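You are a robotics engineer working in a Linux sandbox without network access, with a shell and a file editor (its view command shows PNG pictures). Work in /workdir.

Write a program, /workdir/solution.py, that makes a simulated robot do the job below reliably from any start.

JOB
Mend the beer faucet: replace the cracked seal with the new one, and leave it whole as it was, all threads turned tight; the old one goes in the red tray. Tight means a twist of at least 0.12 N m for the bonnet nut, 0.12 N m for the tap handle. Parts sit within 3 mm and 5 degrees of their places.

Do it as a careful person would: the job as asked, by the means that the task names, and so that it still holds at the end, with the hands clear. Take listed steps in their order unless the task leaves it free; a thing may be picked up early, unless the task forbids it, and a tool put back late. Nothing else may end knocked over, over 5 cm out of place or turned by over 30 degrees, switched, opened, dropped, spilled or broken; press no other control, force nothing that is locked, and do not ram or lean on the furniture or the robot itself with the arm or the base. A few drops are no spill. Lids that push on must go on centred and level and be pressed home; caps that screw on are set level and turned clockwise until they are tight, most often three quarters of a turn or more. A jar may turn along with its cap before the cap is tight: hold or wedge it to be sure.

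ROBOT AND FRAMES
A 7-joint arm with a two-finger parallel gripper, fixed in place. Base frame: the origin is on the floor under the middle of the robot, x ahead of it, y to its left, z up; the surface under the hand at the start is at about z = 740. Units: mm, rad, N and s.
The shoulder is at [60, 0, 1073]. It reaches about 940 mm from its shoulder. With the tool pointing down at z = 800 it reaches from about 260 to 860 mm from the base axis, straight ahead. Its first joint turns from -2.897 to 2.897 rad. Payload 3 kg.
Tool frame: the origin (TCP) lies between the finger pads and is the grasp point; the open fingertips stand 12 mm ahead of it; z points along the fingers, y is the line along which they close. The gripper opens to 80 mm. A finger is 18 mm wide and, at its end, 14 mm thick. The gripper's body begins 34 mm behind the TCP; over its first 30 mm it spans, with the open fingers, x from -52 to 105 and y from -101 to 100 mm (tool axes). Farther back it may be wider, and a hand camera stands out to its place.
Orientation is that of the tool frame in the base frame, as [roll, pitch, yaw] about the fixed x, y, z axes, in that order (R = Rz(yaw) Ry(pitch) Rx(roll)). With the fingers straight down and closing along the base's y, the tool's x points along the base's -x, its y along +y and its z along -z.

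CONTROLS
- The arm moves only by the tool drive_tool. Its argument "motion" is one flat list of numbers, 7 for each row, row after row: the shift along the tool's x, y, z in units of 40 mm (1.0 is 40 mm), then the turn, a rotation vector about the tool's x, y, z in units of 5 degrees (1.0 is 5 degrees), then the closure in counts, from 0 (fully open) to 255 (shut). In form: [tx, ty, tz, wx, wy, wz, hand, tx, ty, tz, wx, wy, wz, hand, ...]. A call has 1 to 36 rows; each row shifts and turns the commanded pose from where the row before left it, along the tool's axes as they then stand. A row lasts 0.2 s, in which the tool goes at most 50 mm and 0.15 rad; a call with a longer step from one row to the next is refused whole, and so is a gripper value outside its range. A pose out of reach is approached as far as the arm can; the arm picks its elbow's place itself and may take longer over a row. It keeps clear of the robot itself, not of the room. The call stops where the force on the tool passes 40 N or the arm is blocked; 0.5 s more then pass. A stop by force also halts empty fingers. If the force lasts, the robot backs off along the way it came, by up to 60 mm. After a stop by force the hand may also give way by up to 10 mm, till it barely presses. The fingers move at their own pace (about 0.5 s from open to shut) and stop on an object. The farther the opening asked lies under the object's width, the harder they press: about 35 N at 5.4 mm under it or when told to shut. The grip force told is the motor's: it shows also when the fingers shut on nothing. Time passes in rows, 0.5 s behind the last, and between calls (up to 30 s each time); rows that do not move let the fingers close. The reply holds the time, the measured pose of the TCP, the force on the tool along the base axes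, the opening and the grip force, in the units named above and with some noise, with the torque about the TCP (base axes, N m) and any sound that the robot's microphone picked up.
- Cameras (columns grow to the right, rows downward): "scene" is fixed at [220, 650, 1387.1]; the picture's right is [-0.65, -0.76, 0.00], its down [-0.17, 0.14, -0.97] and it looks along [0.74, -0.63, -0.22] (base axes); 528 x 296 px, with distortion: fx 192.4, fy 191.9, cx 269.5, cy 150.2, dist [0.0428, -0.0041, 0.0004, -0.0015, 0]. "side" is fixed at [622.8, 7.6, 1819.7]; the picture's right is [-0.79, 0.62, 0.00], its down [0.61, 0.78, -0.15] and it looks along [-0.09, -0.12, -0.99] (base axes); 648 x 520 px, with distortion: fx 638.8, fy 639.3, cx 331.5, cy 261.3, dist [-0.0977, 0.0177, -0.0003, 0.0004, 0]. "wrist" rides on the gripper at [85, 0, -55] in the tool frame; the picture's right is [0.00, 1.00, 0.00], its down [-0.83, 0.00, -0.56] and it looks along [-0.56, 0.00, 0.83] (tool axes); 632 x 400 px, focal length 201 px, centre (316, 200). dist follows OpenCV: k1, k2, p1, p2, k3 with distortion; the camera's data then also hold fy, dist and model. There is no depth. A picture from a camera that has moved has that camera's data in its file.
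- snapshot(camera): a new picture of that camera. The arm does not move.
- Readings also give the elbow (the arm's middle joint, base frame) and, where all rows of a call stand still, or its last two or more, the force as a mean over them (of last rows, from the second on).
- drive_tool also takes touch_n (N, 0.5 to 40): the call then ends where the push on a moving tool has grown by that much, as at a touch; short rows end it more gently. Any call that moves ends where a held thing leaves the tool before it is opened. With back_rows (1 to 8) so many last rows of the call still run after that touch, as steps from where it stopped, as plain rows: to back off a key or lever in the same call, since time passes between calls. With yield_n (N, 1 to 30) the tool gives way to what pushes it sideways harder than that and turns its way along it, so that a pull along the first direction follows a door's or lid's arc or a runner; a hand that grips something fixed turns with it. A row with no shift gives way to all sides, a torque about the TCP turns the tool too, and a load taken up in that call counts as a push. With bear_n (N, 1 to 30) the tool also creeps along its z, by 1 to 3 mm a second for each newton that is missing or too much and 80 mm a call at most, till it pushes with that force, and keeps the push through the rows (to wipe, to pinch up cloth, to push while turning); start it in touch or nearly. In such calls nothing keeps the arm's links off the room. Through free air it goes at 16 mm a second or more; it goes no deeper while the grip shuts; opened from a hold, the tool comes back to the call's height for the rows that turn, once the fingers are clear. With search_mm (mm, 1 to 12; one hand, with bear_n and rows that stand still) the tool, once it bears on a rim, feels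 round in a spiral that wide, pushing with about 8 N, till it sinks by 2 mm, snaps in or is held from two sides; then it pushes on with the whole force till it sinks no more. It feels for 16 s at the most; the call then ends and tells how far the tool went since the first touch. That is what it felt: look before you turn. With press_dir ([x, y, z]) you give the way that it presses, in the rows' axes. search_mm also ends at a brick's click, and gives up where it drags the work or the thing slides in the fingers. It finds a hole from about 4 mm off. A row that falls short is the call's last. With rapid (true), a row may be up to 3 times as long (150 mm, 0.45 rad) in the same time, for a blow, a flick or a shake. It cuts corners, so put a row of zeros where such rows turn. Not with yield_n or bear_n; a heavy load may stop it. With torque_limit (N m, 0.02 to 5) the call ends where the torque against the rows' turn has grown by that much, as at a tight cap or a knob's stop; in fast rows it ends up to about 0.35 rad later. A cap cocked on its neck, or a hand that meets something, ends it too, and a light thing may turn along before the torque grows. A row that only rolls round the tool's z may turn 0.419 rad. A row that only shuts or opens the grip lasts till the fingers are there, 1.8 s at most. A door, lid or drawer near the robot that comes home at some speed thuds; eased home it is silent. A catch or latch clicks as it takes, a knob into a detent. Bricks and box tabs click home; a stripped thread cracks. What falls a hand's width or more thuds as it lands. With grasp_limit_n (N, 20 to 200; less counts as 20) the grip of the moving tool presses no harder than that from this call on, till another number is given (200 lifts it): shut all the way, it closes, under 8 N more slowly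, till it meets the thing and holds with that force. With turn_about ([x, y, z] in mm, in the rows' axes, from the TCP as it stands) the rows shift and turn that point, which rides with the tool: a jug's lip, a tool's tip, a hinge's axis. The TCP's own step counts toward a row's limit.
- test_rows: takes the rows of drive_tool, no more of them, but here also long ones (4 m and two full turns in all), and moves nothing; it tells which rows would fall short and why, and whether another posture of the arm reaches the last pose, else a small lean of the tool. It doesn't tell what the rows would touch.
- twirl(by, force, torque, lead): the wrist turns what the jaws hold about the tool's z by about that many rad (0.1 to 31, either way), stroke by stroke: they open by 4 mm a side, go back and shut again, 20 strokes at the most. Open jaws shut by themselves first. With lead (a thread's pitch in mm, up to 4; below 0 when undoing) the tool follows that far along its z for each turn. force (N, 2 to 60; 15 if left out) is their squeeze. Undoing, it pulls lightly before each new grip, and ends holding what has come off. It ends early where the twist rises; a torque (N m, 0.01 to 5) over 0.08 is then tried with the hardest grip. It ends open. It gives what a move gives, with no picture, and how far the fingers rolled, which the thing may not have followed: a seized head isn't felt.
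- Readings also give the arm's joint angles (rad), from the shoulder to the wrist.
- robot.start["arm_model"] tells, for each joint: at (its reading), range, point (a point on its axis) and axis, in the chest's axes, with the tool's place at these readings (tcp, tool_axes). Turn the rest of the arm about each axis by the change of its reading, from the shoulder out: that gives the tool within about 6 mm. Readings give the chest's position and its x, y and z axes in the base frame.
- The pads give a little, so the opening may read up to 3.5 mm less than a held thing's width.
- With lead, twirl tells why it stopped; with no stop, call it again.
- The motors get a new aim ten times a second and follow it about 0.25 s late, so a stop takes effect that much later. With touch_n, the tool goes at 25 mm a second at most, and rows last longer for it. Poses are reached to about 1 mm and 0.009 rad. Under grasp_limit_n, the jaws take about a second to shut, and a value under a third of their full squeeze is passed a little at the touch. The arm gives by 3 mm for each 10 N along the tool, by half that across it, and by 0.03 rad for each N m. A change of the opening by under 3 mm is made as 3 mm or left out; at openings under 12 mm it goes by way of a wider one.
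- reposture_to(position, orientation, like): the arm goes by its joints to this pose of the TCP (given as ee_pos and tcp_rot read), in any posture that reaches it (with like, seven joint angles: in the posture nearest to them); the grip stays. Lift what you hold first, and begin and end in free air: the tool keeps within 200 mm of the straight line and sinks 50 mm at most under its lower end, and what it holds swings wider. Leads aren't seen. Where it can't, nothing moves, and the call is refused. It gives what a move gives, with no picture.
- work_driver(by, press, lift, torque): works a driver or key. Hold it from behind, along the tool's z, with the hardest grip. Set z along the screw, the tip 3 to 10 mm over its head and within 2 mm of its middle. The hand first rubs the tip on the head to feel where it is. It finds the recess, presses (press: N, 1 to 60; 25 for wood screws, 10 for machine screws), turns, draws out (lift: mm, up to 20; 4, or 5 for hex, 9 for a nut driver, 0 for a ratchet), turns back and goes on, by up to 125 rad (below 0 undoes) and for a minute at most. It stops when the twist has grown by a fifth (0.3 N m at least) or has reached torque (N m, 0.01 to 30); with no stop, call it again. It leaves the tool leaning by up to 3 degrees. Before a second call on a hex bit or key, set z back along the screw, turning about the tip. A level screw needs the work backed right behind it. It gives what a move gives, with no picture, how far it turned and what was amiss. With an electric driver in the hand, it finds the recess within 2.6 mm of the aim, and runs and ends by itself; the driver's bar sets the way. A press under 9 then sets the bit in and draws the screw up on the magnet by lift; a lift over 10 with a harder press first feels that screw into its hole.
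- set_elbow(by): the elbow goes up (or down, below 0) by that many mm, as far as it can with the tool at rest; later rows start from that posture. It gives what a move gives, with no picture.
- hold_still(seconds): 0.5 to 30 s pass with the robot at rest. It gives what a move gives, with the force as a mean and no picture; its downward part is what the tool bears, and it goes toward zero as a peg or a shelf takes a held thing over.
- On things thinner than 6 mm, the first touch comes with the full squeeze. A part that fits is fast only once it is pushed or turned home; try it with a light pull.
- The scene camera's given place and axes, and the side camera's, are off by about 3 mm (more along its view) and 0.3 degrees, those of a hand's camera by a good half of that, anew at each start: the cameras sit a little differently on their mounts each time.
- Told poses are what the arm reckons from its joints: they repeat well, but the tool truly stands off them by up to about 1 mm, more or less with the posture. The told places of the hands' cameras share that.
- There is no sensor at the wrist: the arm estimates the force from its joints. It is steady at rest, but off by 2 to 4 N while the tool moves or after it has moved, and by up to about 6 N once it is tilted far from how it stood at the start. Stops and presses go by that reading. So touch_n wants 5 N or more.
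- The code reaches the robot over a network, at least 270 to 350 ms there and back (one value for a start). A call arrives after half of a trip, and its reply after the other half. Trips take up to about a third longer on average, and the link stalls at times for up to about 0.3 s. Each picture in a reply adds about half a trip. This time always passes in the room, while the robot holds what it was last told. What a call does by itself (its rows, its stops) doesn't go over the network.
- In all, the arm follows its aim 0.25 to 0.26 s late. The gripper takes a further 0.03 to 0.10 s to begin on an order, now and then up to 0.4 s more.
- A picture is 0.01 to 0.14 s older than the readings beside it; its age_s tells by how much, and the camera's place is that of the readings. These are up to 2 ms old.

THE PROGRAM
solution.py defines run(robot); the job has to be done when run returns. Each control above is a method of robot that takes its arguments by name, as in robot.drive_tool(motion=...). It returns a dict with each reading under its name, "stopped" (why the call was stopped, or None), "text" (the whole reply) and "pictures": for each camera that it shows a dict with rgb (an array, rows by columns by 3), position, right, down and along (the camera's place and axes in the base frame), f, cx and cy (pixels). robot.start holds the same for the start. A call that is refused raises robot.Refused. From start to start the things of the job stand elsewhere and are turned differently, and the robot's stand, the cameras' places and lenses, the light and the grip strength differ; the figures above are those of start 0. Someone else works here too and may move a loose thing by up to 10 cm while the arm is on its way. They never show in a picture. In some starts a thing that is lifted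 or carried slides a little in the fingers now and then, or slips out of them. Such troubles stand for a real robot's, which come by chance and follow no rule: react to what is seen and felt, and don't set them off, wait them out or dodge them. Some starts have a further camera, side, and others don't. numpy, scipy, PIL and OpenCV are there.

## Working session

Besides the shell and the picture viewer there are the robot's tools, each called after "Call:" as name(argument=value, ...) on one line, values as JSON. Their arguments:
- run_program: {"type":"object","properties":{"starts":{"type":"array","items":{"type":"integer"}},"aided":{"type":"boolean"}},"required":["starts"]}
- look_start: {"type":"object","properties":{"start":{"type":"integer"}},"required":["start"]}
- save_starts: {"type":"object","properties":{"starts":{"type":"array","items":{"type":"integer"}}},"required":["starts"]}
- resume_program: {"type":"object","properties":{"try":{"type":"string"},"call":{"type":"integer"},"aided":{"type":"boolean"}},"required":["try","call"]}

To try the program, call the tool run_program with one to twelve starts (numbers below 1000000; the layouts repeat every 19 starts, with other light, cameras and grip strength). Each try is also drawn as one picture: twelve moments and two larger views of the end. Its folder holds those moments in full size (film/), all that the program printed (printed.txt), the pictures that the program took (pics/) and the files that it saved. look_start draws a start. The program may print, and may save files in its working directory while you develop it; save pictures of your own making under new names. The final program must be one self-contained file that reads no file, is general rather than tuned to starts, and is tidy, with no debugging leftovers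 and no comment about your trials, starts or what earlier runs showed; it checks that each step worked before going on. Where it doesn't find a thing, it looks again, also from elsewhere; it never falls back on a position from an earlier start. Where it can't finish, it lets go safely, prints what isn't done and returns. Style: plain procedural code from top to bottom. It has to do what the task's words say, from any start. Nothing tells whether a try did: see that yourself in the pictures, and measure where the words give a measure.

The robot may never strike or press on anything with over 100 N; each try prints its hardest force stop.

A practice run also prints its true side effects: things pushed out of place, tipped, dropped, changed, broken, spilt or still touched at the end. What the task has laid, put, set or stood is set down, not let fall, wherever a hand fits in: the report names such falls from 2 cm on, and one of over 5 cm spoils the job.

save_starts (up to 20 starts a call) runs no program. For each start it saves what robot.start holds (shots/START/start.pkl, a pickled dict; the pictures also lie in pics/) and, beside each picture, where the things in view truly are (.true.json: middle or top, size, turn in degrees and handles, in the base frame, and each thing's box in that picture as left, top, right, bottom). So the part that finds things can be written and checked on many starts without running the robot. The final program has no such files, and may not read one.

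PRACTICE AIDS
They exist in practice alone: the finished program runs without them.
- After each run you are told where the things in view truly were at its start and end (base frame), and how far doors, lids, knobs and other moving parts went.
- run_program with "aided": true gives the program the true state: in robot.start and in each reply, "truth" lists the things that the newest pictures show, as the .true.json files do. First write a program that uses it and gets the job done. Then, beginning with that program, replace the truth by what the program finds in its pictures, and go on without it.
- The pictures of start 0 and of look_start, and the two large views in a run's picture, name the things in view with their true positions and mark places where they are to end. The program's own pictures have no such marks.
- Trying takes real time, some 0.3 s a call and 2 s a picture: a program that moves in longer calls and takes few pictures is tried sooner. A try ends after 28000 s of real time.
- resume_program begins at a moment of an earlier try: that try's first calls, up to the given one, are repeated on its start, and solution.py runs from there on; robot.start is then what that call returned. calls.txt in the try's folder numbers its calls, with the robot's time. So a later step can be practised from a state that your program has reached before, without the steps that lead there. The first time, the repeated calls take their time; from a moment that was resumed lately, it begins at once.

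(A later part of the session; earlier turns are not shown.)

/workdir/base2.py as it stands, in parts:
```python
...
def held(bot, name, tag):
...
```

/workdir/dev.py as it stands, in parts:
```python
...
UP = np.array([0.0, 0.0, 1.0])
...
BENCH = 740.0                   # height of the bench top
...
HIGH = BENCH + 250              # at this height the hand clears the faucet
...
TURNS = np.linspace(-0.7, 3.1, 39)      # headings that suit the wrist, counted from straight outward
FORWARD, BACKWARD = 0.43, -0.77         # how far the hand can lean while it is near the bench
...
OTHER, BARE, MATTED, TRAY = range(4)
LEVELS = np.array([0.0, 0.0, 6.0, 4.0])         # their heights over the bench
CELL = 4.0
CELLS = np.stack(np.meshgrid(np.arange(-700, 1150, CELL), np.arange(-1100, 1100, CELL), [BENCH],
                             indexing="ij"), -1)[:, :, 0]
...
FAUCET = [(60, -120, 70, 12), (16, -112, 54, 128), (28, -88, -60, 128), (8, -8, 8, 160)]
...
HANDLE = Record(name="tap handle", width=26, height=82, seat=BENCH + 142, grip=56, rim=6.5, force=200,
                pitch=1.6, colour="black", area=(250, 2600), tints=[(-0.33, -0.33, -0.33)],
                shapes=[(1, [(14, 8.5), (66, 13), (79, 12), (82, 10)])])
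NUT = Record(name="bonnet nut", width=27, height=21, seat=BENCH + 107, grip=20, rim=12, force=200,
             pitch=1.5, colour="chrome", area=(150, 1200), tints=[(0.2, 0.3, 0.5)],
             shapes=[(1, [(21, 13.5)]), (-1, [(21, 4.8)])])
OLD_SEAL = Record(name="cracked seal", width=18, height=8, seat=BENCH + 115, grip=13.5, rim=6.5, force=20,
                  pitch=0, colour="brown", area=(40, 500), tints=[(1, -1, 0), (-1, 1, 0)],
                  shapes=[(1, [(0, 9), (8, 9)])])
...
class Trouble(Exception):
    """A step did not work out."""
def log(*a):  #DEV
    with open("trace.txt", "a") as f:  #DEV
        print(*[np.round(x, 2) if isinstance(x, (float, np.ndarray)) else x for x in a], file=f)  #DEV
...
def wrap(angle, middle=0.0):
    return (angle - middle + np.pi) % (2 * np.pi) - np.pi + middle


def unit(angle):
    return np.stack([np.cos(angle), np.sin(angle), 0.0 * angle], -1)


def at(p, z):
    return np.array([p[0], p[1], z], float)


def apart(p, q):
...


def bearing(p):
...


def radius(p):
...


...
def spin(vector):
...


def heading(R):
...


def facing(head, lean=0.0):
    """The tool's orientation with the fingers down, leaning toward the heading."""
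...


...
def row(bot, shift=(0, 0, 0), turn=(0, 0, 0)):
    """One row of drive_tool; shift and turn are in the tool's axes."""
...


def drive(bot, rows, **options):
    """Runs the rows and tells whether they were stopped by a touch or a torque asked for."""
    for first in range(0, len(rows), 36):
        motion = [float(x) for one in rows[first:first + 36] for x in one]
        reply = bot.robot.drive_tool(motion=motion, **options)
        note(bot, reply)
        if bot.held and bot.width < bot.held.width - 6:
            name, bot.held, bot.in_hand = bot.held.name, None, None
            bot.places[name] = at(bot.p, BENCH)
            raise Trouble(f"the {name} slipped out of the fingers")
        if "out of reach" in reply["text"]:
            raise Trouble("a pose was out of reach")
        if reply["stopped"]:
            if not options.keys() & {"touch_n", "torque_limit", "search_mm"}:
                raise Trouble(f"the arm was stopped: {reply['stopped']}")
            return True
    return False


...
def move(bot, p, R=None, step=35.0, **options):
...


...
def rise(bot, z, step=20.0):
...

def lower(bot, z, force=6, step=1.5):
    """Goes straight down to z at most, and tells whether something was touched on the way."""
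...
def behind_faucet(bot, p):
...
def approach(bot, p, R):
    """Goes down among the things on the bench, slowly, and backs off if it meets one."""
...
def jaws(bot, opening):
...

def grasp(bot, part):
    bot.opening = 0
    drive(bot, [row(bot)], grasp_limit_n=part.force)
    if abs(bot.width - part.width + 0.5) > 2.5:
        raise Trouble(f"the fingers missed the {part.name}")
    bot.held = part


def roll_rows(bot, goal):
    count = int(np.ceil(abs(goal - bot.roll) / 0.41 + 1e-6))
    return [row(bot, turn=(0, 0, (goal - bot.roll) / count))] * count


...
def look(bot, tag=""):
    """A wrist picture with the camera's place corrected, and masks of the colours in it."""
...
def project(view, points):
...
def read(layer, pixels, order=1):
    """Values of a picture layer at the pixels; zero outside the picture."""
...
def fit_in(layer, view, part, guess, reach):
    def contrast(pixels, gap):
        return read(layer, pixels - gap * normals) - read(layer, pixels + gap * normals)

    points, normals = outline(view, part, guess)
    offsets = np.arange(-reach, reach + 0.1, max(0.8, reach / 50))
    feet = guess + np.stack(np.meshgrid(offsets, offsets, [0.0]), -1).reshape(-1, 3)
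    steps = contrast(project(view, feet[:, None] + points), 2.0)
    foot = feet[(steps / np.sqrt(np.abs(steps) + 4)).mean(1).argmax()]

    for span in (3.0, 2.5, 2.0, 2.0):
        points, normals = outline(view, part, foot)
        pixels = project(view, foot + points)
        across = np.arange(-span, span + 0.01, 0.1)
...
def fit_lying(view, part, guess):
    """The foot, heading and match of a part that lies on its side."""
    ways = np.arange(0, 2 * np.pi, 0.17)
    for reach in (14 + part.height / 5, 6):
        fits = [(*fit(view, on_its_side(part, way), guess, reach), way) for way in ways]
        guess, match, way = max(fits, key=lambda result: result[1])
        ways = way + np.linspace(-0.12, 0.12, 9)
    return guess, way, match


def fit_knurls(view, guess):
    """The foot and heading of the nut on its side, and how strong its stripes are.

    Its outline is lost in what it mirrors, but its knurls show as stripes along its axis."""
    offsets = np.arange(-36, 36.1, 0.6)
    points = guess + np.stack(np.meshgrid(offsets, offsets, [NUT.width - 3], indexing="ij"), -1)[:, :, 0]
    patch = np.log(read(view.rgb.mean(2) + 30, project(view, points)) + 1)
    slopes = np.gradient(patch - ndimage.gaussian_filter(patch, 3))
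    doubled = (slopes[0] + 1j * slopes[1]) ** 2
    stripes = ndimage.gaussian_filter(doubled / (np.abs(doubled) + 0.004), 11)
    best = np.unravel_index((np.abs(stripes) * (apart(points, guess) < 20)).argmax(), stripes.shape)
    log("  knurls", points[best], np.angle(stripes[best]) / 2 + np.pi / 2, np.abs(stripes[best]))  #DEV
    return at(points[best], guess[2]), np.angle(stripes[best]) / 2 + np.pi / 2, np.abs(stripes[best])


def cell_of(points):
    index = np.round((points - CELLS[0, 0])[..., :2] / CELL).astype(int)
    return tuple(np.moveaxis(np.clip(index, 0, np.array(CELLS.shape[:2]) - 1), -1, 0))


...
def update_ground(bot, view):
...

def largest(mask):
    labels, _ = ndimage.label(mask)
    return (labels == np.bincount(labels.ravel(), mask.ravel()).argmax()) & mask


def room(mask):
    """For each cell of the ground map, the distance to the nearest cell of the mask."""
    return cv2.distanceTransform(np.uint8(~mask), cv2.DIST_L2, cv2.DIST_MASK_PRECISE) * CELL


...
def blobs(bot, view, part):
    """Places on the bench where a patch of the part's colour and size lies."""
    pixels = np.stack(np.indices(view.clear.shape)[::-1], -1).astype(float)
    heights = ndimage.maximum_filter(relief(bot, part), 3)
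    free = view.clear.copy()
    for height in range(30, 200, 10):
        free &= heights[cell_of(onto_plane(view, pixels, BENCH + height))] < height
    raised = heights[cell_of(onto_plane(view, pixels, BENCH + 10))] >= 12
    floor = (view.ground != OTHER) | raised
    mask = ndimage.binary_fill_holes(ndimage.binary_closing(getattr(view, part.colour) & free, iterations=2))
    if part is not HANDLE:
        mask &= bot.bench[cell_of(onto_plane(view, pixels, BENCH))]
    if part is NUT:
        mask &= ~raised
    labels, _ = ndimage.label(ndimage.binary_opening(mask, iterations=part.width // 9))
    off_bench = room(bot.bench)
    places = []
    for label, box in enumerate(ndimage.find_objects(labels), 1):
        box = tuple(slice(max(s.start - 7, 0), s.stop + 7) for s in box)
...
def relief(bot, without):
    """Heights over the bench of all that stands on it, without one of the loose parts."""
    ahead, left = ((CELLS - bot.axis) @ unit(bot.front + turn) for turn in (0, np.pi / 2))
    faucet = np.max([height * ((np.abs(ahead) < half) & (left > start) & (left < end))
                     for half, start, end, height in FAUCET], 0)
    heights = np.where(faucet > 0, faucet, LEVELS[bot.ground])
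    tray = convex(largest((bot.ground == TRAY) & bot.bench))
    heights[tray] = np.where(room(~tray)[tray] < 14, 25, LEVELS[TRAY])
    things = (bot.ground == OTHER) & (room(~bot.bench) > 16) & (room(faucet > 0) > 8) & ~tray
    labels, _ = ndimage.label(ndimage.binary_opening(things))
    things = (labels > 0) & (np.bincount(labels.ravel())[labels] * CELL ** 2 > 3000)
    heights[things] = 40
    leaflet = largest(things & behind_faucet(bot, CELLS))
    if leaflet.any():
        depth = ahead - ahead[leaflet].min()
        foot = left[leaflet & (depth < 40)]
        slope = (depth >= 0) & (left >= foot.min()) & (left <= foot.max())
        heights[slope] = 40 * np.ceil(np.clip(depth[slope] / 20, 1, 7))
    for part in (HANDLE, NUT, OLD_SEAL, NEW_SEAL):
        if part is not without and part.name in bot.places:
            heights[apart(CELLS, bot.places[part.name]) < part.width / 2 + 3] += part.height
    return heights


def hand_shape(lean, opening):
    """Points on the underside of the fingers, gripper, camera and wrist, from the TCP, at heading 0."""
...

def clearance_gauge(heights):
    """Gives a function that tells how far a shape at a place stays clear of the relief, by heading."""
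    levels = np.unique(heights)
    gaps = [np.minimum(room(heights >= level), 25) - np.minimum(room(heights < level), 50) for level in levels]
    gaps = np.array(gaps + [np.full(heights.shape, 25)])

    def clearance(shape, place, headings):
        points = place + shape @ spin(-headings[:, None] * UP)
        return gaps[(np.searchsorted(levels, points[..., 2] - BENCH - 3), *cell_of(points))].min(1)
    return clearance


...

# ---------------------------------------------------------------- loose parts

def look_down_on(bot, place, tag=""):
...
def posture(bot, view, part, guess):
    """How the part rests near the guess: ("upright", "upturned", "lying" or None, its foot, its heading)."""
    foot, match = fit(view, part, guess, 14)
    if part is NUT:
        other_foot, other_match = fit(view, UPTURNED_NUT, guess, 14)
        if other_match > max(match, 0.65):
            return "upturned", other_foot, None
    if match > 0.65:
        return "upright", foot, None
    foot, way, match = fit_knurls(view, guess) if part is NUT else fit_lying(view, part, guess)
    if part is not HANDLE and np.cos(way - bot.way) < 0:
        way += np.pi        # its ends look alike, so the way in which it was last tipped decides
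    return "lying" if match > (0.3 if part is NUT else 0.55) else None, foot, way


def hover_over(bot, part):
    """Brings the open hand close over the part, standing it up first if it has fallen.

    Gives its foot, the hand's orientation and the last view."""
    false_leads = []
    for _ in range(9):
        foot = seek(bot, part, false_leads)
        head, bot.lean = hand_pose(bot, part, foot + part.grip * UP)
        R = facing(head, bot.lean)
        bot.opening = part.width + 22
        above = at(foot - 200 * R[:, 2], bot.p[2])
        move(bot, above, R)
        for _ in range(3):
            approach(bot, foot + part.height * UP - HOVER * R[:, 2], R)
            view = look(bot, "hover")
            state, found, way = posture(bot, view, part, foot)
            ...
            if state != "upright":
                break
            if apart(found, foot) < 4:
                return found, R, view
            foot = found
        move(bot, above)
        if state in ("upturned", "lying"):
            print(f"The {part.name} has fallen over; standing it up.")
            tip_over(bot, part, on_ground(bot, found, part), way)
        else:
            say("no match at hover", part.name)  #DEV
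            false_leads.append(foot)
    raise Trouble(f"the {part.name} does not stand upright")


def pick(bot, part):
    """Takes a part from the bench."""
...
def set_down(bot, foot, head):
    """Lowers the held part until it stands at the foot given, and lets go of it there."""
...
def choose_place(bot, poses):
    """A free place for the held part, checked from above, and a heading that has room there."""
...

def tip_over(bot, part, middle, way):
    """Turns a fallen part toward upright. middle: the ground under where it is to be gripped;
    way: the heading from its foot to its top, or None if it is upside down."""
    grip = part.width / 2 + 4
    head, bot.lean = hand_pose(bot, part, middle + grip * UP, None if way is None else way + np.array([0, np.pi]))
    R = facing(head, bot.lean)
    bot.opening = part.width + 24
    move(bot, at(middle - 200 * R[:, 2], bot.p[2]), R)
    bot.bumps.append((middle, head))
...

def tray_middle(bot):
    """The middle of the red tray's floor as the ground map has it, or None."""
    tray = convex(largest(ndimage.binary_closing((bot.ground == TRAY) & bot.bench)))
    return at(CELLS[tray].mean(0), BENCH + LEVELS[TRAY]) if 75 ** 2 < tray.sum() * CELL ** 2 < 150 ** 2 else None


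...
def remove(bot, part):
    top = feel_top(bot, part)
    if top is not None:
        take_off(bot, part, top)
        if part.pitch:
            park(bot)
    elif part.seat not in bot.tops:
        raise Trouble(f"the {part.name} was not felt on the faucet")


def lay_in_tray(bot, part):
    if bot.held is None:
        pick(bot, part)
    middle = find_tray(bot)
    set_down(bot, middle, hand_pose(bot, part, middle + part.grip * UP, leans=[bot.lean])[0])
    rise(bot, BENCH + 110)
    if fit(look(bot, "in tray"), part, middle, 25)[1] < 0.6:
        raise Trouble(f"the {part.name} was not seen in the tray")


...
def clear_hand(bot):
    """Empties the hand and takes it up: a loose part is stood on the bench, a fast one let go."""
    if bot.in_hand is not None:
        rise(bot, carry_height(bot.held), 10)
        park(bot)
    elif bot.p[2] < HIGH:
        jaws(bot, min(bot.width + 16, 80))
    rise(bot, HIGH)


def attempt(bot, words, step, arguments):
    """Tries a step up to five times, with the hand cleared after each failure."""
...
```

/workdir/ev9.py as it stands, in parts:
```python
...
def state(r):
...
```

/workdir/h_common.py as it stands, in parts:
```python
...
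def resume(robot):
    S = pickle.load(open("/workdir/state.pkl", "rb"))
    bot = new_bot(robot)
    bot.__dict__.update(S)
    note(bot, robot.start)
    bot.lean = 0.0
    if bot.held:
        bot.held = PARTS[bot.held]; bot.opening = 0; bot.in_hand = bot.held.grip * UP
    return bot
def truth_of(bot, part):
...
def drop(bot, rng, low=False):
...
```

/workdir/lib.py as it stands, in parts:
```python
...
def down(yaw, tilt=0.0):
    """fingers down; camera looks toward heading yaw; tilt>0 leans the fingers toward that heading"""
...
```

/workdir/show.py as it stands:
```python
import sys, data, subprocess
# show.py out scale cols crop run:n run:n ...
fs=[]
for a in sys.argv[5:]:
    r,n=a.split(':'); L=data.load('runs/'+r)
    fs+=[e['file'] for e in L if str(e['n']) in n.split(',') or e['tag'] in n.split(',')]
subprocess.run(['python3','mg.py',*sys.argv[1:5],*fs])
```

View /workdir/v/a.png

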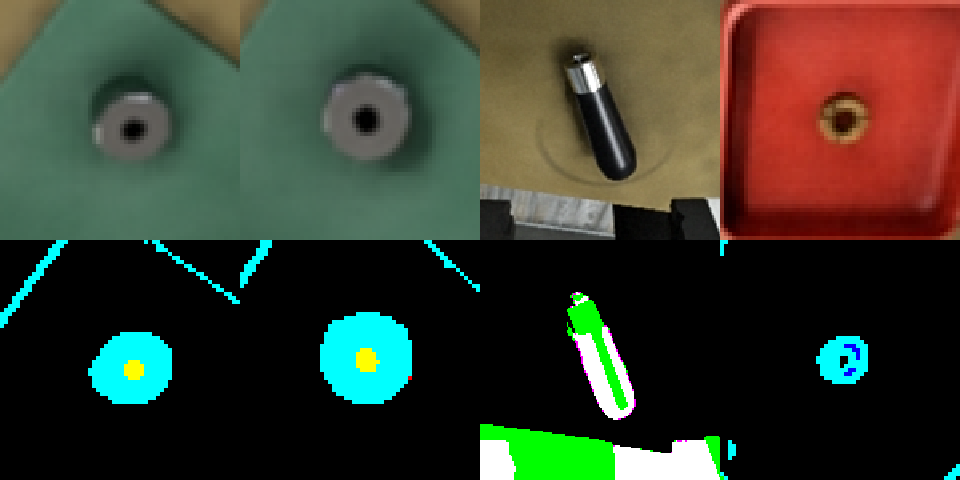

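```bash
cd /workdir && cat > t2.py <<'E'
from ev9 import *
bot,L,V=state('runs/027_start242'); e=L[35]; v=V(e); update_ground(bot,v); c=np.array(e['t']['bonnet nut']['centre'])
dev.log=print
print(blobs(bot,v,NUT), relief(bot,NUT)[cell_of(c)])
i,j=cell_of(c); print(relief(bot,NUT)[i-8:i+9:2,j-8:j+9:2])
bot,L,V=state('runs/026_start245'); e=L[74]; v=V(e); update_ground(bot,v); c=np.array(e['t']['cracked seal']['centre'])
print(blobs(bot,v,OLD_SEAL)); i,j=cell_of(c); print(relief(bot,OLD_SEAL)[i-8:i+9:2,j-8:j+9:2], bot.bench[i,j])
e=L[31]; v=V(e); g=at(e['p'],740); print(g,e['t']['tap handle']['centre'])
fit_lying(v,HANDLE,g)
E
python t2.py | cut -c1-150 | awk '!/^  fit/ || $NF>0.35'
```

```text
[] 0.0
[[0. 6. 6. 6. 6. 6. 6. 6. 6.]
 [6. 6. 6. 6. 6. 6. 6. 6. 6.]
 [6. 6. 6. 6. 0. 0. 6. 6. 6.]
 [6. 6. 6. 0. 0. 0. 0. 6. 6.]
 [6. 6. 6. 0. 0. 0. 0. 6. 6.]
 [6. 6. 6. 0. 0. 0. 0. 6. 6.]
 [6. 6. 6. 6. 0. 0. 6. 6. 6.]
 [6. 6. 6. 6. 6. 6. 6. 6. 6.]
 [6. 6. 6. 6. 6. 6. 6. 6. 6.]]
[]
[[25.  4.  4.  4.  4.  4.  4.  4.  4.]
 [ 4.  4.  4.  4.  4.  4.  4.  4.  4.]
 [ 4.  4.  4.  4.  4.  4.  4.  4.  4.]
 [ 4.  4.  4.  4.  4.  4.  4.  4.  4.]
 [ 4.  4.  4.  4.  4.  4.  4.  4.  4.]
 [ 4.  4.  4.  4.  4.  4.  4.  4.  4.]
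 [ 4.  4.  4.  4.  4.  4.  4.  4.  4.]
 [25.  4.  4.  4.  4.  4.  4.  4.  4.]
 [25. 25.  4.  4.  4.  4.  4.  4.  4.]] True
[185.2 563.  740. ] [175.0, 533.0, 752.0]
  fit tap handle [170.27 560.77 740.  ] off [-14.93  -2.23] dz -0.24650449030923482 match 0.42168674698795183
  fit tap handle [163.11 533.98 740.  ] off [-22.09 -29.02] dz -0.4234961837606761 match 0.42045454545454547
  fit tap handle [170.31 560.82 740.  ] off [0.04 0.05] dz -0.4121416417369801 match 0.43373493975903615
  fit tap handle [170.27 563.64 740.  ] off [0.   2.88] dz 0.0007092899949157072 match 0.4823529411764706
  fit tap handle [170.43 567.14 740.  ] off [0.16 6.37] dz -0.15889384835918463 match 0.5
```

```bash
cd /workdir && python - <<'E'
s=open('dev.py').read()
def sub(a,b,new):
    global s
    i=s.index(a); j=s.index(b,i); s=s[:i]+new+s[j:]
def rep(a,b):
    global s
    assert s.count(a)==1,(a,s.count(a)); s=s.replace(a,b)
sub('def largest(mask)','def room(','''def sizes(mask):
    """For each element of the mask, the size of the patch that it belongs to."""
    labels, _ = ndimage.label(mask)
    return np.bincount(labels.ravel())[labels] * mask


def largest(mask):
    size = sizes(mask)
    return mask & (size == size.max())


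''')
rep('''    labels, _ = ndimage.label(ndimage.binary_opening(things))
    things = (labels > 0) & (np.bincount(labels.ravel())[labels] * CELL ** 2 > 3000)
''','''    things = sizes(ndimage.binary_opening(things)) * CELL ** 2 > 3000
''')
rep('''    mask = ndimage.binary_fill_holes(ndimage.binary_closing(getattr(view, part.colour) & free, iterations=2))
''','''    mask = sizes(~ndimage.binary_closing(getattr(view, part.colour) & free, iterations=2)) < 400
''')
rep("max(0.8, reach / 50)","np.clip(reach / 25, 0.8, 2.2)")
rep("for reach in (14 + part.height / 5, 6):","for reach in (12 + part.height / 2, 8):")
rep('''    false_leads = []
''','''    false_leads = [place for name, place in bot.places.items() if name != part.name]
''')
rep('''    elif part.seat not in bot.tops:
        raise Trouble(f"the {part.name} was not felt on the faucet")
''','''    elif part.seat not in bot.tops:
        raise Trouble(f"the {part.name} was not felt on the faucet")
    elif part.pitch:
        hover_over(bot, part)       # it has slipped out on the way, so see that it stands on the bench
''')
open('dev.py','w').write(s)
E
cat > h2.py <<'E'
def run(robot):
    bot = resume(robot); part = bot.held; rng = np.random.default_rng(SEED)
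    for k in range(COUNT):
        drop(bot, rng)
        look_down_on(bot, bot.axis - 100 * unit(bot.front), "check")
        c, tilt = truth_of(bot, part)
        fr = lambda b: np.round([(b - bot.axis) @ unit(bot.front), (b - bot.axis) @ unit(bot.front + np.pi / 2), b[2]])
        print("  lies at", c is not None and fr(c), tilt)
        if not attempt(bot, "pick", lambda bot, part: pick(bot, part), (part,)):
            print("GAVE UP"); return
        look(bot, "check"); c, tilt = truth_of(bot, part)
        print("  in hand", np.round(bot.R.T @ (c - part.height / 2 * UP - bot.p) - bot.in_hand, 1), tilt, "lean", bot.lean)
E
(cat dev.py h_common.py; echo "SEED=1; COUNT=6"; cat h2.py) > solution.py
```

```text
(no output)
```

Call:
resume_program(try="027_start228", call=202, aided=true)

```text
start 228: the program ran to its end; ended at 508 s after 82 calls; force stops 0; side effects: none; picture: runs/031_start228/film.png
truly, at the start (base frame, mm): new seal middle [702.0, 25.0, 750.0], turned 121.0 degrees; bonnet nut middle [647.0, -138.0, 857.0], turned -135.0 degrees; tap handle middle [647.0, -138.0, 923.0], turned -135.0 degrees; faucet scrap top [460.0, -269.0, 744.0], turned -135.0 degrees
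truly, at the end (base frame, mm): new seal middle [702.0, 25.0, 750.0], turned 121.0 degrees; bonnet nut middle [792.0, 22.0, 756.0], turned 137.0 degrees; tap handle middle [547.0, -67.0, 781.0], turned 98.0 degrees; cracked seal middle [647.0, -138.0, 859.0], turned -135.0 degrees; faucet scrap top [460.0, -269.0, 744.0], turned -135.0 degrees; bar mat middle [774.0, 69.0, 743.0], turned -140.0 degrees; faucet leaflet middle [810.0, -251.0, 873.0], turned -134.0 degrees; beer faucet middle [630.0, -156.0, 819.0], turned -135.0 degrees
DROP from [ 93.  82. 937.]
  lies at [ -5. 129. 750.] 0
  in hand [-0.1  0.1  0.3] 0 lean 0.0
DROP from [100.  98. 936.]
  lies at [ -6. 106. 754.] 90
The bonnet nut has fallen over; standing it up.
Trying to pick: the hand met something on its way down.
The bonnet nut has fallen over; standing it up.
Trying to pick: a pose was out of reach.
Trying to pick: a pose was out of reach.
Trying to pick: a pose was out of reach.
Trying to pick: a pose was out of reach.
GAVE UP
```

```bash
cd /workdir && cp state.pkl runs/031_start228/; awk '!/^  fit/' runs/031_start228/trace.txt | sed -n '32,140p' | sed 's/new seal \[[^;]*; //; s/tap handle \[[^;]*; //; s/cracked seal \[[^;]*;//' | cut -c1-170
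```

```text
    t373.2 p[746.0, -45.0, 935.9] r[-3.14, -0.002, 2.604] F[1.5, 2.0, -0.4] Tz0.13 w26.9 q7 0.553 
    t374.7 p[748.1, -40.5, 936.5] r[3.124, 0.044, 2.546] F[2.0, -1.6, 1.5] Tz0.06 w59.8 q7 0.621  heard=thud
    t376.2 p[747.8, -41.1, 990.3] r[3.124, 0.044, 2.546] F[-0.6, -0.7, -0.9] Tz0.06 w59.8 q7 0.607 
    t378.1 p[580.2, -64.3, 988.9] r[3.141, 0.007, 3.026] F[0.6, -0.1, 0.3] Tz0.05 w59.8 q7 -0.002 
  LOOK 8 check bonnet nut [722.0, -62.0, 754.0] 90; 
    t380.2 p[580.7, -64.6, 990.3] r[-3.141, 0.004, 3.023] F[1.4, 1.3, 0.9] Tz0.11 w79.6 q7 0.003 
    t382.1 p[748.2, -40.8, 989.3] r[-3.138, -0.007, 3.08] F[0.7, -0.1, -0.1] Tz-0.03 w79.6 q7 0.093 
  LOOK 9 high bonnet nut [722.0, -62.0, 754.0] 90; 
  blob bonnet nut [720.32 -62.05 752.6 ] 621.58 0.85
  heading 1.5 0.0 -4.0 -43.0
    t386.2 p[720.4, -62.6, 990.2] r[-3.138, 0.001, -1.732] F[0.5, 0.2, 0.0] Tz0.18 w48.6 q7 -1.356 
    t395.0 p[720.6, -60.5, 792.3] r[-3.14, 0.002, -1.737] F[0.5, -1.3, 0.1] Tz-0.04 w48.6 q7 -1.248 
  LOOK 10 hover bonnet nut [722.0, -62.0, 754.0] 90; 
  knurls [730.52 -69.85 764.  ] 0.81 0.44
  posture lying [730.52 -69.85 740.  ] 0.81
    t397.7 p[719.6, -63.0, 988.7] r[-3.138, 0.002, -1.737] F[0.3, 0.3, 0.6] Tz0.18 w48.6 q7 -1.349 
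  heading 0.91 0.0 -11.31 -71.08
    t399.8 p[731.5, -69.1, 989.1] r[3.136, 0.0, -2.333] F[-0.2, -0.8, 0.7] Tz0.13 w51.7 q7 -0.792 
    t407.4 p[731.2, -69.4, 832.1] r[3.138, -0.019, -2.325] F[2.9, 0.0, 2.4] Tz0.24 w51.7 q7 -0.73 stopped in row 6: the force on the tool changed by as much as was asked;
    t409.3 p[727.8, -71.8, 988.6] r[3.14, 0.002, -2.334] F[0.2, -0.1, -0.3] Tz-0.03 w51.7 q7 -0.796 
## TROUBLE the hand met something on its way down
    t410.6 p[728.1, -71.6, 988.9] r[-3.141, 0.002, -2.334] F[-0.3, 0.3, 0.2] Tz0.0 w67.7 q7 -0.796 
    t411.8 p[728.2, -71.5, 990.3] r[-3.141, 0.002, -2.334] F[-0.5, -0.9, 1.0] Tz0.03 w67.7 q7 -0.796 
    t414.1 p[720.9, -61.8, 990.2] r[-3.137, 0.004, 3.044] F[2.2, -1.1, 0.1] Tz0.09 w79.6 q7 0.08 
  LOOK 11 high bonnet nut [722.0, -62.0, 754.0] 90; 
  blob bonnet nut [721.89 -61.05 752.6 ] 646.58 0.85
  heading 0.1 0.0 -4.0 -40.2
    t416.3 p[721.0, -61.4, 990.2] r[-3.14, -0.003, -3.129] F[0.2, -0.8, -0.2] Tz0.13 w48.6 q7 -0.026 
    t425.1 p[721.9, -60.2, 793.0] r[-3.14, -0.005, -3.131] F[-0.6, -0.9, 1.7] Tz0.17 w48.6 q7 0.038 
  LOOK 12 hover bonnet nut [722.0, -62.0, 754.0] 90; 
  knurls [720.69 -56.25 764.  ] 0.65 0.45
  posture lying [720.69 -56.25 740.  ] 0.65
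    t427.8 p[720.8, -62.3, 990.3] r[3.141, -0.003, -3.131] F[0.7, -1.5, -0.8] Tz0.04 w48.6 q7 -0.026 
  heading 3.88 0.12 8.94 -64.82
    t434.3 p[739.4, -41.0, 990.4] r[-3.14, 0.117, 0.658] F[-0.1, 0.6, 0.9] Tz0.17 w51.7 q7 -3.533 
    t444.1 p[721.9, -55.7, 769.8] r[-3.14, 0.117, 0.653] F[1.4, -0.5, 1.6] Tz0.05 w51.7 q7 -3.43 
    t446.5 p[721.3, -56.5, 756.9] r[-3.14, 0.117, 0.644] F[0.5, -1.0, 1.3] Tz0.14 w51.7 q7 -3.419 
    t448.2 p[721.3, -56.6, 757.1] r[-3.14, 0.117, 0.644] F[0.4, -1.0, 1.4] Tz0.14 w26.9 q7 -3.419 
    t449.8 p[724.8, -54.3, 782.6] r[-3.14, 0.117, 0.644] F[0.3, -0.7, 0.4] Tz0.12 w26.9 q7 -3.43 
    t452.9 p[725.2, -53.6, 936.2] r[-3.138, 0.117, 0.644] F[-0.7, -0.3, 0.6] Tz0.09 w26.9 q7 -3.505 
    t459.2 p[809.4, 28.9, 936.0] r[-3.139, -0.004, -3.091] F[-0.2, -2.1, 1.3] Tz0.19 w26.9 q7 0.054 
  LOOK 13 spot bonnet nut [812.0, 29.0, 932.0] 97; 
  spot [792.  20. 746.] 1.4
    t463.3 p[791.4, 20.2, 935.8] r[-3.136, 0.121, -1.728] F[0.2, 0.0, 1.2] Tz-0.07 w26.9 q7 -1.299 
    t470.1 p[791.9, 19.8, 788.6] r[3.138, 0.119, -1.711] F[0.9, 0.6, 1.2] Tz0.1 w26.9 q7 -1.3 
    t475.3 p[791.6, 19.0, 763.4] r[3.138, 0.119, -1.711] F[-0.3, 0.3, 1.6] Tz0.05 w26.9 q7 -1.302 stopped in row 22: the force on the tool changed by as much as was asked
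  set bonnet nut [-0.42 -0.94 -0.1 ] True
    t476.7 p[791.7, 19.0, 763.4] r[3.138, 0.119, -1.711] F[0.5, 0.2, 0.9] Tz0.06 w46.9 q7 -1.302 
  LOOK 14 laid bonnet nut [791.0, 23.0, 760.0] 90; 
    t478.9 p[792.1, 20.6, 766.2] r[3.14, 0.428, -1.712] F[0.5, -0.4, 1.0] Tz0.07 w46.9 q7 -1.518 
    t480.2 p[792.1, 20.7, 765.8] r[3.14, 0.428, -1.712] F[0.5, -0.5, 1.0] Tz0.07 w26.9 q7 -1.518 
  LOOK 15 leaned bonnet nut [792.0, 23.0, 761.0] 90; 
    t482.1 p[791.9, 20.6, 783.2] r[3.14, 0.426, -1.712] F[0.0, -0.2, -0.3] Tz-0.01 w26.9 q7 -1.51 
    t484.8 p[792.0, 19.2, 783.0] r[-3.136, -0.768, -1.721] F[1.4, -0.3, 2.5] Tz0.14 w26.9 q7 -0.935 
  LOOK 16 swung bonnet nut [791.0, 17.0, 779.0] 159; 
    t489.5 p[792.4, 20.8, 764.5] r[-3.136, -0.766, -1.719] F[0.3, 0.4, 2.7] Tz0.24 w26.9 q7 -0.932 stopped in row 16: the force on the tool changed by as much as was aske
    t490.8 p[792.4, 20.7, 764.4] r[-3.136, -0.766, -1.719] F[0.5, -0.2, 2.1] Tz0.26 w51.0 q7 -0.932 
    t492.7 p[796.7, 51.3, 796.2] r[-3.136, -0.766, -1.719] F[-0.5, -0.4, 0.4] Tz0.31 w51.0 q7 -0.953 
  LOOK 17 tipped bonnet nut [792.0, 22.0, 756.0] 180; 
    t495.3 p[796.3, 51.5, 936.7] r[-3.136, -0.766, -1.719] F[1.7, 0.2, 0.8] Tz0.17 w51.0 q7 -1.045 
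    t496.8 p[796.4, 51.5, 989.9] r[-3.136, -0.764, -1.719] F[1.4, 1.1, 1.1] Tz0.24 w79.9 q7 -1.101 
    t498.3 p[795.5, 47.2, 989.4] r[-3.133, -0.658, -1.92] F[1.7, 1.0, 1.1] Tz0.19 w79.9 q7 -1.065 
## TROUBLE a pose was out of reach
    t499.4 p[795.4, 47.3, 989.6] r[-3.133, -0.66, -1.918] F[1.7, 1.0, 0.9] Tz0.18 w79.9 q7 -1.065 
    t500.6 p[793.8, 46.7, 989.2] r[-3.137, -0.651, -1.934] F[1.7, 0.7, 1.3] Tz0.15 w79.9 q7 -1.061 
## TROUBLE a pose was out of reach
    t501.6 p[793.8, 46.7, 989.3] r[-3.137, -0.651, -1.932] F[1.7, 0.7, 1.1] Tz0.16 w79.9 q7 -1.061 
    t502.7 p[792.8, 46.7, 989.4] r[-3.133, -0.637, -1.953] F[0.2, 1.2, 0.3] Tz0.32 w79.9 q7 -1.059 
## TROUBLE a pose was out of reach
    t503.9 p[792.7, 46.6, 989.5] r[-3.133, -0.639, -1.953] F[0.3, 1.3, 0.3] Tz0.32 w79.9 q7 -1.059 
    t505.3 p[790.7, 45.2, 988.5] r[-3.14, -0.613, -1.99] F[1.2, -0.4, 0.2] Tz0.1 w79.9 q7 -1.021 
## TROUBLE a pose was out of reach
    t506.4 p[790.7, 45.1, 988.3] r[-3.14, -0.614, -1.988] F[1.1, 1.6, 0.8] Tz0.27 w79.9 q7 -1.016 
    t507.5 p[790.5, 44.9, 990.6] r[-3.138, -0.613, -1.99] F[-0.5, 0.7, 1.4] Tz0.21 w79.9 q7 -1.018 
```

```bash
cd /workdir && python - <<'E'
s=open('dev.py').read()
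def sub(a,b,new):
    global s
    i=s.index(a); j=s.index(b,i); s=s[:i]+new+s[j:]
def rep(a,b):
    global s
    assert s.count(a)==1,(a,s.count(a)); s=s.replace(a,b)
rep("if bot.held and bot.width < bot.held.width - 6:","if bot.held and bot.width < bot.held_width - 6:")
sub('def grasp(','def roll_rows','''def grasp(bot, part, width=None):
    bot.opening = 0
    drive(bot, [row(bot)], grasp_limit_n=part.force)
    if abs(bot.width - (width or part.width) + 0.5) > 2.5:
        raise Trouble(f"the fingers missed the {part.name}")
    bot.held, bot.held_width = part, bot.width


def withdraw(bot, z):
    """Backs the hand out along its fingers, and straightens it on the way up to z."""
    if bot.R[2, 2] > -0.999:
        move(bot, bot.p - np.clip(z - bot.p[2], 0, 110) * bot.R[:, 2], step=15)
    move(bot, at(bot.p, max(z, bot.p[2])), facing(heading(bot.R)), step=20)


''')
sub('def fit_knurls','def sizes(' if s.index('def sizes(')<s.index('def cell_of') else 'def cell_of','''def knurls(view, place):
    """The heading of the nut's axis if it lies on its side there, and how plainly it shows.

    Its outline is lost in what it mirrors, but its knurls show as stripes along its axis."""
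    offsets = np.arange(-24, 24.1, 0.6)
    points = place + np.stack(np.meshgrid(offsets, offsets, [NUT.width - 3], indexing="ij"), -1)[:, :, 0]
    patch = np.log(read(view.rgb.mean(2), project(view, points)) + 30)
    slopes = np.gradient(patch - ndimage.gaussian_filter(patch, 3))
    doubled = (slopes[0] + 1j * slopes[1]) ** 2
    stripes = np.average(doubled / (np.abs(doubled) + 0.004), weights=np.exp(-apart(points, place) ** 2 / 100))
    log("  knurls", np.angle(stripes) / 2 + np.pi / 2, np.abs(stripes))  #DEV
    return np.angle(stripes) / 2 + np.pi / 2, np.abs(stripes)


''')
rep("fit_knurls(view, guess) if part is NUT","(guess, *knurls(view, guess)) if part is NUT")
rep("(0.3 if part is NUT else 0.55)","(0.2 if part is NUT else 0.55)")
sub('def clearance_gauge','# ---------------------------------------------------------------- loose parts','''def gauge(bot, part):
    """Gives a function that rates headings for the hand at a place, in all of some poses (height, lean).

    The rating is the gap left to the things round the part, less what strains the arm or has failed."""
    heights = relief(bot, part)
    levels = np.unique(heights)
    gaps = [np.minimum(room(heights >= level), 25) - np.minimum(room(heights < level), 50) for level in levels]
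    gaps = np.array(gaps + [np.full(heights.shape, 25)])

    def rate(place, headings, poses):
        shape = np.vstack([hand_shape(lean, part.width + 18) + height * UP for height, lean in poses])
        points = place + shape @ spin(-headings[:, None] * UP)
        gap = gaps[(np.searchsorted(levels, points[..., 2] - BENCH - 3), *cell_of(points))].min(1)
        turns = wrap(headings - bearing(place), 0.9)
        wrists = np.array([radius(place - 210 * np.sin(lean) * unit(headings)) for _, lean in poses])
        strain = 2 * np.abs(turns) + 60 * (np.abs(turns - 1) > 2.4) + 3 * np.maximum(np.abs(wrists - 535) - 225, 0).max(0)
        failed = sum((apart(p, place) < 15) * (np.abs(wrap(headings - tried)) < 0.45) for p, tried in bot.bumps)
        return gap + 3 * np.minimum(gap - 8, 0) - strain - 60 * failed
    return rate


def levels_round(bot, place, part, distance):
    return relief(bot, part)[cell_of(place + distance * unit(np.linspace(0, 2 * np.pi, 25)))]


def on_ground(bot, place, part):
    """The place at the height of what a part there lies on."""
    around = levels_round(bot, place, part, part.width / 2 + 9)
    return at(place, BENCH + min(np.median(around), FAUCET[0][3]))


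def hand_pose(bot, part, place, height, headings=None, leans=(0.0, 0.12, 0.24, 0.35)):
    """The heading and lean that keep the hand clearest of what is round a part on the bench."""
    headings = bearing(place) + TURNS if headings is None else headings
    rate = gauge(bot, part)
    scores = np.array([rate(place, headings, [(height, lean)]) - 50 * lean for lean in leans])
    lean, head = np.unravel_index(scores.argmax(), scores.shape)
    log("  heading", wrap(headings[head] - bearing(place), 0.9), leans[lean], np.max(scores))  #DEV
    return headings[head], leans[lean]


def free_places(bot, part, poses):
    """Flat places with room for the hand in the poses, as (place, heading), the safest for the part first."""
    rate = gauge(bot, part)
    flat = np.maximum(room(bot.ground != BARE), room(bot.ground != MATTED)) > 32
    usable = flat & bot.bench & (np.abs(radius(CELLS) - 530) < 210) & (bearing(CELLS) < 1.6)
    spacing = np.minimum(room((bot.ground == TRAY) & bot.bench) + 80, 160)
    for name, place in bot.places.items():
        spacing = np.minimum(spacing, apart(CELLS, place) + (0 if HANDLE.name in (name, part.name) else 70))
    score = spacing + np.minimum(room(~bot.bench), 150) - 0.1 * apart(CELLS, bot.axis)
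    score -= 80 * behind_faucet(bot, CELLS)
    for place in (CELLS + LEVELS[bot.ground, None] * UP)[usable][np.argsort(-score[usable])][::3]:
        ratings = rate(place, bearing(place) + TURNS, poses)
        if ratings.max() > 16:
            yield place, bearing(place) + TURNS[ratings.argmax()]


''')
rep("hand_pose(bot, part, foot + part.grip * UP)","hand_pose(bot, part, foot, part.grip)")
rep("hand_pose(bot, part, middle + part.grip * UP, leans=[bot.lean])","hand_pose(bot, part, middle, part.grip, leans=[bot.lean])")
sub('def tip_over','def tray_middle','''def swing(part, top_ahead):
    """The hand's poses (height, lean) in which it grips a fallen part and lets go of it turned up.

    The handle is swung all the way; a short part falls the rest of the way by itself."""
    grip = part.width / 2 + 7
    angle = np.pi / 2 if part is HANDLE else FORWARD - BACKWARD
    first, second = (BACKWARD, BACKWARD + angle) if top_ahead else (FORWARD, FORWARD - angle)
    return [(grip, first), (max(0.8 * part.height, grip), second)]


def move_into_open(bot, part, place, way):
    """Lays a fallen part where there is room to tip it over."""
    grip = part.width / 2 + 4
    turns = np.arange(0, 6, np.pi if part is HANDLE else np.pi / 2)
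    head, bot.lean = hand_pose(bot, part, place, grip, None if way is None else way + turns)
    along = 1 if way is None else round(np.cos(head - way))
    R = facing(head, bot.lean)
    bot.opening = part.width + 18
    move(bot, at(place - 200 * R[:, 2], bot.p[2]), R)
    bot.bumps.append((place, head))
    approach(bot, place + grip * UP - 12 * R[:, 2], R)
    if move(bot, place + grip * UP, step=2, touch_n=7):
        move(bot, bot.p + UP)
    grasp(bot, part, part.width if along else part.height)
    bot.bumps.pop()
    bot.in_hand = bot.R.T @ (grip * -UP)
    move(bot, bot.p + 25 * UP - 40 * at(R[:, 2], 0), step=10)
    place, bot.way = choose_place(bot, [(grip, bot.lean)] + swing(part, along >= 0))
    set_down(bot, place, bot.way)
    bot.way += np.pi * (along < 0)
    look(bot, "laid")  #DEV


def tip_over(bot, part, place, way):
    """Turns a fallen part a quarter turn toward upright, or first moves it to where that can be done.

    way is the heading from its foot to its top, or None if it is upside down."""
    rate = gauge(bot, part)
    ahead = bearing(place) + TURNS if way is None else np.array([way])
    choices = [(rating, head, swing(part, top_ahead)) for top_ahead, headings in ((True, ahead), (False, ahead + np.pi))
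               for rating, head in zip(rate(place, headings, swing(part, top_ahead)), headings)]
    rating, head, ((grip, first), (height, second)) = max(choices)
    log("  swing", rating, wrap(head - bearing(place), 0.9), first)  #DEV
    if rating < 8 or np.ptp(levels_round(bot, place, part, 26)) or room(~bot.bench)[cell_of(place)] < 55:
        move_into_open(bot, part, place, way)
        return
    bot.opening = part.width + 24
    move(bot, at(place, bot.p[2]), facing(head))
    bot.bumps.append((place, head))
    approach(bot, place + 90 * UP, facing(head))
    approach(bot, place + (grip + 25) * UP, facing(head, first))
    approach(bot, place + grip * UP, facing(head, first))
    grasp(bot, part)
    bot.bumps.pop()
    look(bot, "leaned")  #DEV
    rise(bot, place[2] + height + 20)
    move(bot, bot.p, facing(head, second))
    look(bot, "swung")  #DEV
    lower(bot, place[2] + grip - 12)
    jaws(bot, part.width + 24)
    look(bot, "tipped")  #DEV
    bot.way = head + np.pi * (second < first)


''')
rep('''            tip_over(bot, part, on_ground(bot, found, part), way)
''','''            tip_over(bot, part, on_ground(bot, found, part), way)
            withdraw(bot, HIGH)
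''')
rep("    for _ in range(9):\n        foot = seek","    for _ in range(12):\n        foot = seek")
rep('''        jaws(bot, min(bot.width + 16, 80))
    rise(bot, HIGH)
''','''        jaws(bot, min(bot.width + 16, 80))
    withdraw(bot, HIGH)
''')
open('dev.py','w').write(s)
h=open('h_common.py').read().replace('bot.opening = 0;','bot.opening = 0; bot.held_width = bot.width;'); open('h_common.py','w').write(h)
E
(cat dev.py h_common.py; echo "SEED=1; COUNT=6"; cat h2.py) > solution.py; python -c "import solution"
cat > tr.sh <<'E'
#!/bin/bash
# tr.sh run part : condensed trace
awk '!/^  fit/' runs/$1/trace.txt | python3 -c "
import sys,re
keep=sys.argv[1]
for l in sys.stdin:
    l=re.sub(r'(new seal|tap handle|cracked seal|bonnet nut) \[[^;]*; ?',lambda m:m[0] if keep in m[1] else '',l.rstrip()) if 'LOOK' in l else l.rstrip()
    l=l.replace('stopped in row','S').replace('the force on the tool changed by as much as was asked','touch').replace('the commanded pose','')
    print(l[:135])" $2
E
chmod +x tr.sh
```

```text
(no output)
```

Call:
resume_program(try="027_start228", call=202, aided=true)

```text
start 228: the program ran to its end; ended at 1746 s after 540 calls; force stops 0; side effects: none; picture: runs/032_start228/film.png
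truly, at the start (base frame, mm): new seal middle [702.0, 25.0, 750.0], turned 121.0 degrees; bonnet nut middle [647.0, -138.0, 857.0], turned -135.0 degrees; tap handle middle [647.0, -138.0, 923.0], turned -135.0 degrees; faucet scrap top [460.0, -269.0, 744.0], turned -135.0 degrees
truly, at the end (base frame, mm): new seal middle [702.0, 25.0, 750.0], turned 121.0 degrees; bonnet nut middle [788.0, 23.0, 756.0], turned -115.0 degrees; tap handle middle [547.0, -67.0, 781.0], turned 98.0 degrees; cracked seal middle [647.0, -138.0, 859.0], turned -135.0 degrees; faucet scrap top [460.0, -269.0, 744.0], turned -135.0 degrees; red tray middle [460.0, -269.0, 752.0], turned -135.0 degrees; table football ball middle [536.0, -371.0, 761.0], turned 125.0 degrees; odds dish middle [536.0, -371.0, 749.0], turned -145.0 degrees; beer faucet middle [630.0, -156.0, 819.0], turned -135.0 degrees
truly, parts that move: nailer trigger slides from 0 (shut) to 8 (open) mm: -0 at the start, -0 to -0 on the way, -0 at the end
DROP from [ 93.  82. 937.]
  lies at [ -6. 111. 750.] 0
  in hand [-0.5 -0.1  0.3] 0 lean 0.0
DROP from [ 97.  97. 936.]
  lies at [-10.  92. 750.] 180
The bonnet nut has fallen over; standing it up.
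The bonnet nut has fallen over; standing it up.
The bonnet nut has fallen over; standing it up.
no match at hover bonnet nut
Trying to pick: the bonnet nut was not found.
The bonnet nut has fallen over; standing it up.
The bonnet nut has fallen over; standing it up.
The bonnet nut has fallen over; standing it up.
The bonnet nut has fallen over; standing it up.
The bonnet nut has fallen over; standing it up.
The bonnet nut has fallen over; standing it up.
no match at hover bonnet nut
Trying to pick: the bonnet nut was not found.
no match at hover bonnet nut
Trying to pick: the bonnet nut was not found.
The bonnet nut has fallen over; standing it up.
The bonnet nut has fallen over; standing it up.
The bonnet nut has fallen over; standing it up.
The bonnet nut has fallen over; standing it up.
The bonnet nut has fallen over; standing it up.
The bonnet nut has fallen over; standing it up.
The bonnet nut has fallen over; standing it up.
The bonnet nut has fallen over; standing it up.
no match at hover bonnet nut
Trying to pick: the bonnet nut was not found.
The bonnet nut has fallen over; standing it up.
no match at hover bonnet nut
Trying to pick: the bonnet nut was not found.
GAVE UP
```

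```bash
cd /workdir && cp state.pkl runs/032_start228/; ./tr.sh 032_start228 nut | grep -v "^    t" | sed -n '12,130p' | grep -v "high\|heading" | cut -c1-90; python show.py v/a.png 2.2 6 266,160,366,280 032_start228:hover
```

```text
  spot [788.   0. 746.] -0.1
  LOOK 8 check bonnet nut [709.0, -69.0, 750.0] 180; 
  blob bonnet nut [706.9  -68.68 752.6 ] 688.8 0.78
  blob bonnet nut [708.27 -68.7  752.6 ] 707.07 0.9
  LOOK 11 hover bonnet nut [709.0, -69.0, 750.0] 180; 
  knurls 0.15 0.25
  posture lying [708.27 -68.7  740.  ] 0.15
  swing -155.75 3.39 0.43
  LOOK 12 spot bonnet nut [811.0, 33.0, 918.0] 180; 
  spot [796.  44. 746.] 1.6
  set bonnet nut [-0.29 -0.45 11.3 ] True
  LOOK 13 laid bonnet nut [795.0, 46.0, 756.0] 180; 
  blob bonnet nut [796.63  45.68 752.6 ] 804.3 1.0
  LOOK 15 hover bonnet nut [795.0, 46.0, 756.0] 180; 
  knurls 0.16 0.24
  posture lying [796.63  45.68 746.  ] 0.16
  swing -177.12 3.24 0.43
  LOOK 16 spot bonnet nut [797.0, 92.0, 929.0] 180; 
  spot [780.  76. 746.] 1.5
  set bonnet nut [-0.27  0.4   0.9 ] True
  LOOK 17 laid bonnet nut [779.0, 75.0, 756.0] 180; 
  blob bonnet nut [780.59  75.56 752.6 ] 823.55 1.0
  LOOK 19 hover bonnet nut [779.0, 75.0, 756.0] 180; 
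  knurls 0.16 0.23
  posture lying [780.59  75.56 746.  ] 0.16
  swing -137.28 3.2 0.43
  LOOK 20 spot bonnet nut [808.0, 29.0, 928.0] 180; 
  spot [792.  28. 746.] 1.5
  set bonnet nut [-0.31  0.64  0.6 ] True
  LOOK 21 laid bonnet nut [792.0, 28.0, 756.0] 180; 
  blob bonnet nut [792.95  28.67 752.6 ] 738.99 0.98
  LOOK 23 hover bonnet nut [792.0, 28.0, 756.0] 180; 
  knurls 0.09 0.18
  posture None [792.95  28.67 746.  ] 0.09
## no match at hover bonnet nut
  blob bonnet nut [792.79  28.97 752.6 ] 790.39 1.0
  blob bonnet nut [443.45   3.75 752.6 ] 163.02 0.47
  blob bonnet nut [ 664.62 -577.51  752.6 ] 234.99 0.91
  blob bonnet nut [807.73  30.83 752.6 ] 655.79 0.81
  blob bonnet nut [ 335.42 -100.83  752.6 ] 179.07 0.49
  blob bonnet nut [814.6   24.34 752.6 ] 219.41 0.69
  blob bonnet nut [792.07  28.91 752.6 ] 787.84 1.0
  blob bonnet nut [797.03  29.97 752.6 ] 771.06 0.97
  blob bonnet nut [ 608.57 -654.62  752.6 ] 510.11 0.61
  blob bonnet nut [ 451.51 -509.33  752.6 ] 274.44 0.46
  blob bonnet nut [ 540.17 -600.38  752.6 ] 479.53 0.44
  blob bonnet nut [792.22  23.75 752.6 ] 779.12 0.96
  blob bonnet nut [ 695.16 -559.14  752.6 ] 756.81 0.99
## TROUBLE the bonnet nut was not found
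  blob bonnet nut [792.82  28.69 752.6 ] 797.3 1.0
  LOOK 36 hover bonnet nut [792.0, 28.0, 756.0] 180; 
  knurls 0.07 0.25
  posture lying [792.82  28.69 746.  ] 0.07
  swing -164.03 3.17 0.43
  LOOK 37 spot bonnet nut [805.0, 83.0, 930.0] 179; 
  spot [788.  60. 746.] 1.5
  set bonnet nut [1.17 0.38 0.1 ] True
  LOOK 38 laid bonnet nut [789.0, 60.0, 756.0] 180; 
  blob bonnet nut [790.62  59.98 752.6 ] 803.78 1.0
  LOOK 40 hover bonnet nut [789.0, 60.0, 756.0] 180; 
  knurls 0.12 0.25
  posture lying [790.62  59.98 746.  ] 0.12
  swing -163.04 3.18 0.43
  LOOK 41 spot bonnet nut [789.0, 101.0, 928.0] 179; 
  spot [760.  96. 746.] 1.3
  set bonnet nut [-0.96 -0.32  0.3 ] True
  LOOK 42 laid bonnet nut [759.0, 95.0, 756.0] 180; 
  blob bonnet nut [759.46  95.27 752.6 ] 790.38 1.0
  LOOK 44 hover bonnet nut [759.0, 95.0, 756.0] 180; 
  knurls 0.18 0.24
  posture lying [759.46  95.27 746.  ] 0.18
  swing -81.51 3.19 0.43
  LOOK 45 spot bonnet nut [808.0, 45.0, 930.0] 180; 
  spot [796.  44. 746.] 1.6
  set bonnet nut [-0.57 -0.51  0.3 ] True
  LOOK 46 laid bonnet nut [795.0, 43.0, 756.0] 180; 
  blob bonnet nut [796.2   43.42 752.6 ] 789.52 1.0
  LOOK 48 hover bonnet nut [795.0, 43.0, 756.0] 180; 
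  knurls 0.07 0.25
  posture lying [796.2   43.42 746.  ] 3.21
  swing -176.37 3.15 -0.77
  LOOK 49 spot bonnet nut [796.0, 92.0, 930.0] 180; 
  spot [780.  76. 746.] 1.5
  set bonnet nut [ 0.87  0.66 -0.1 ] True
```

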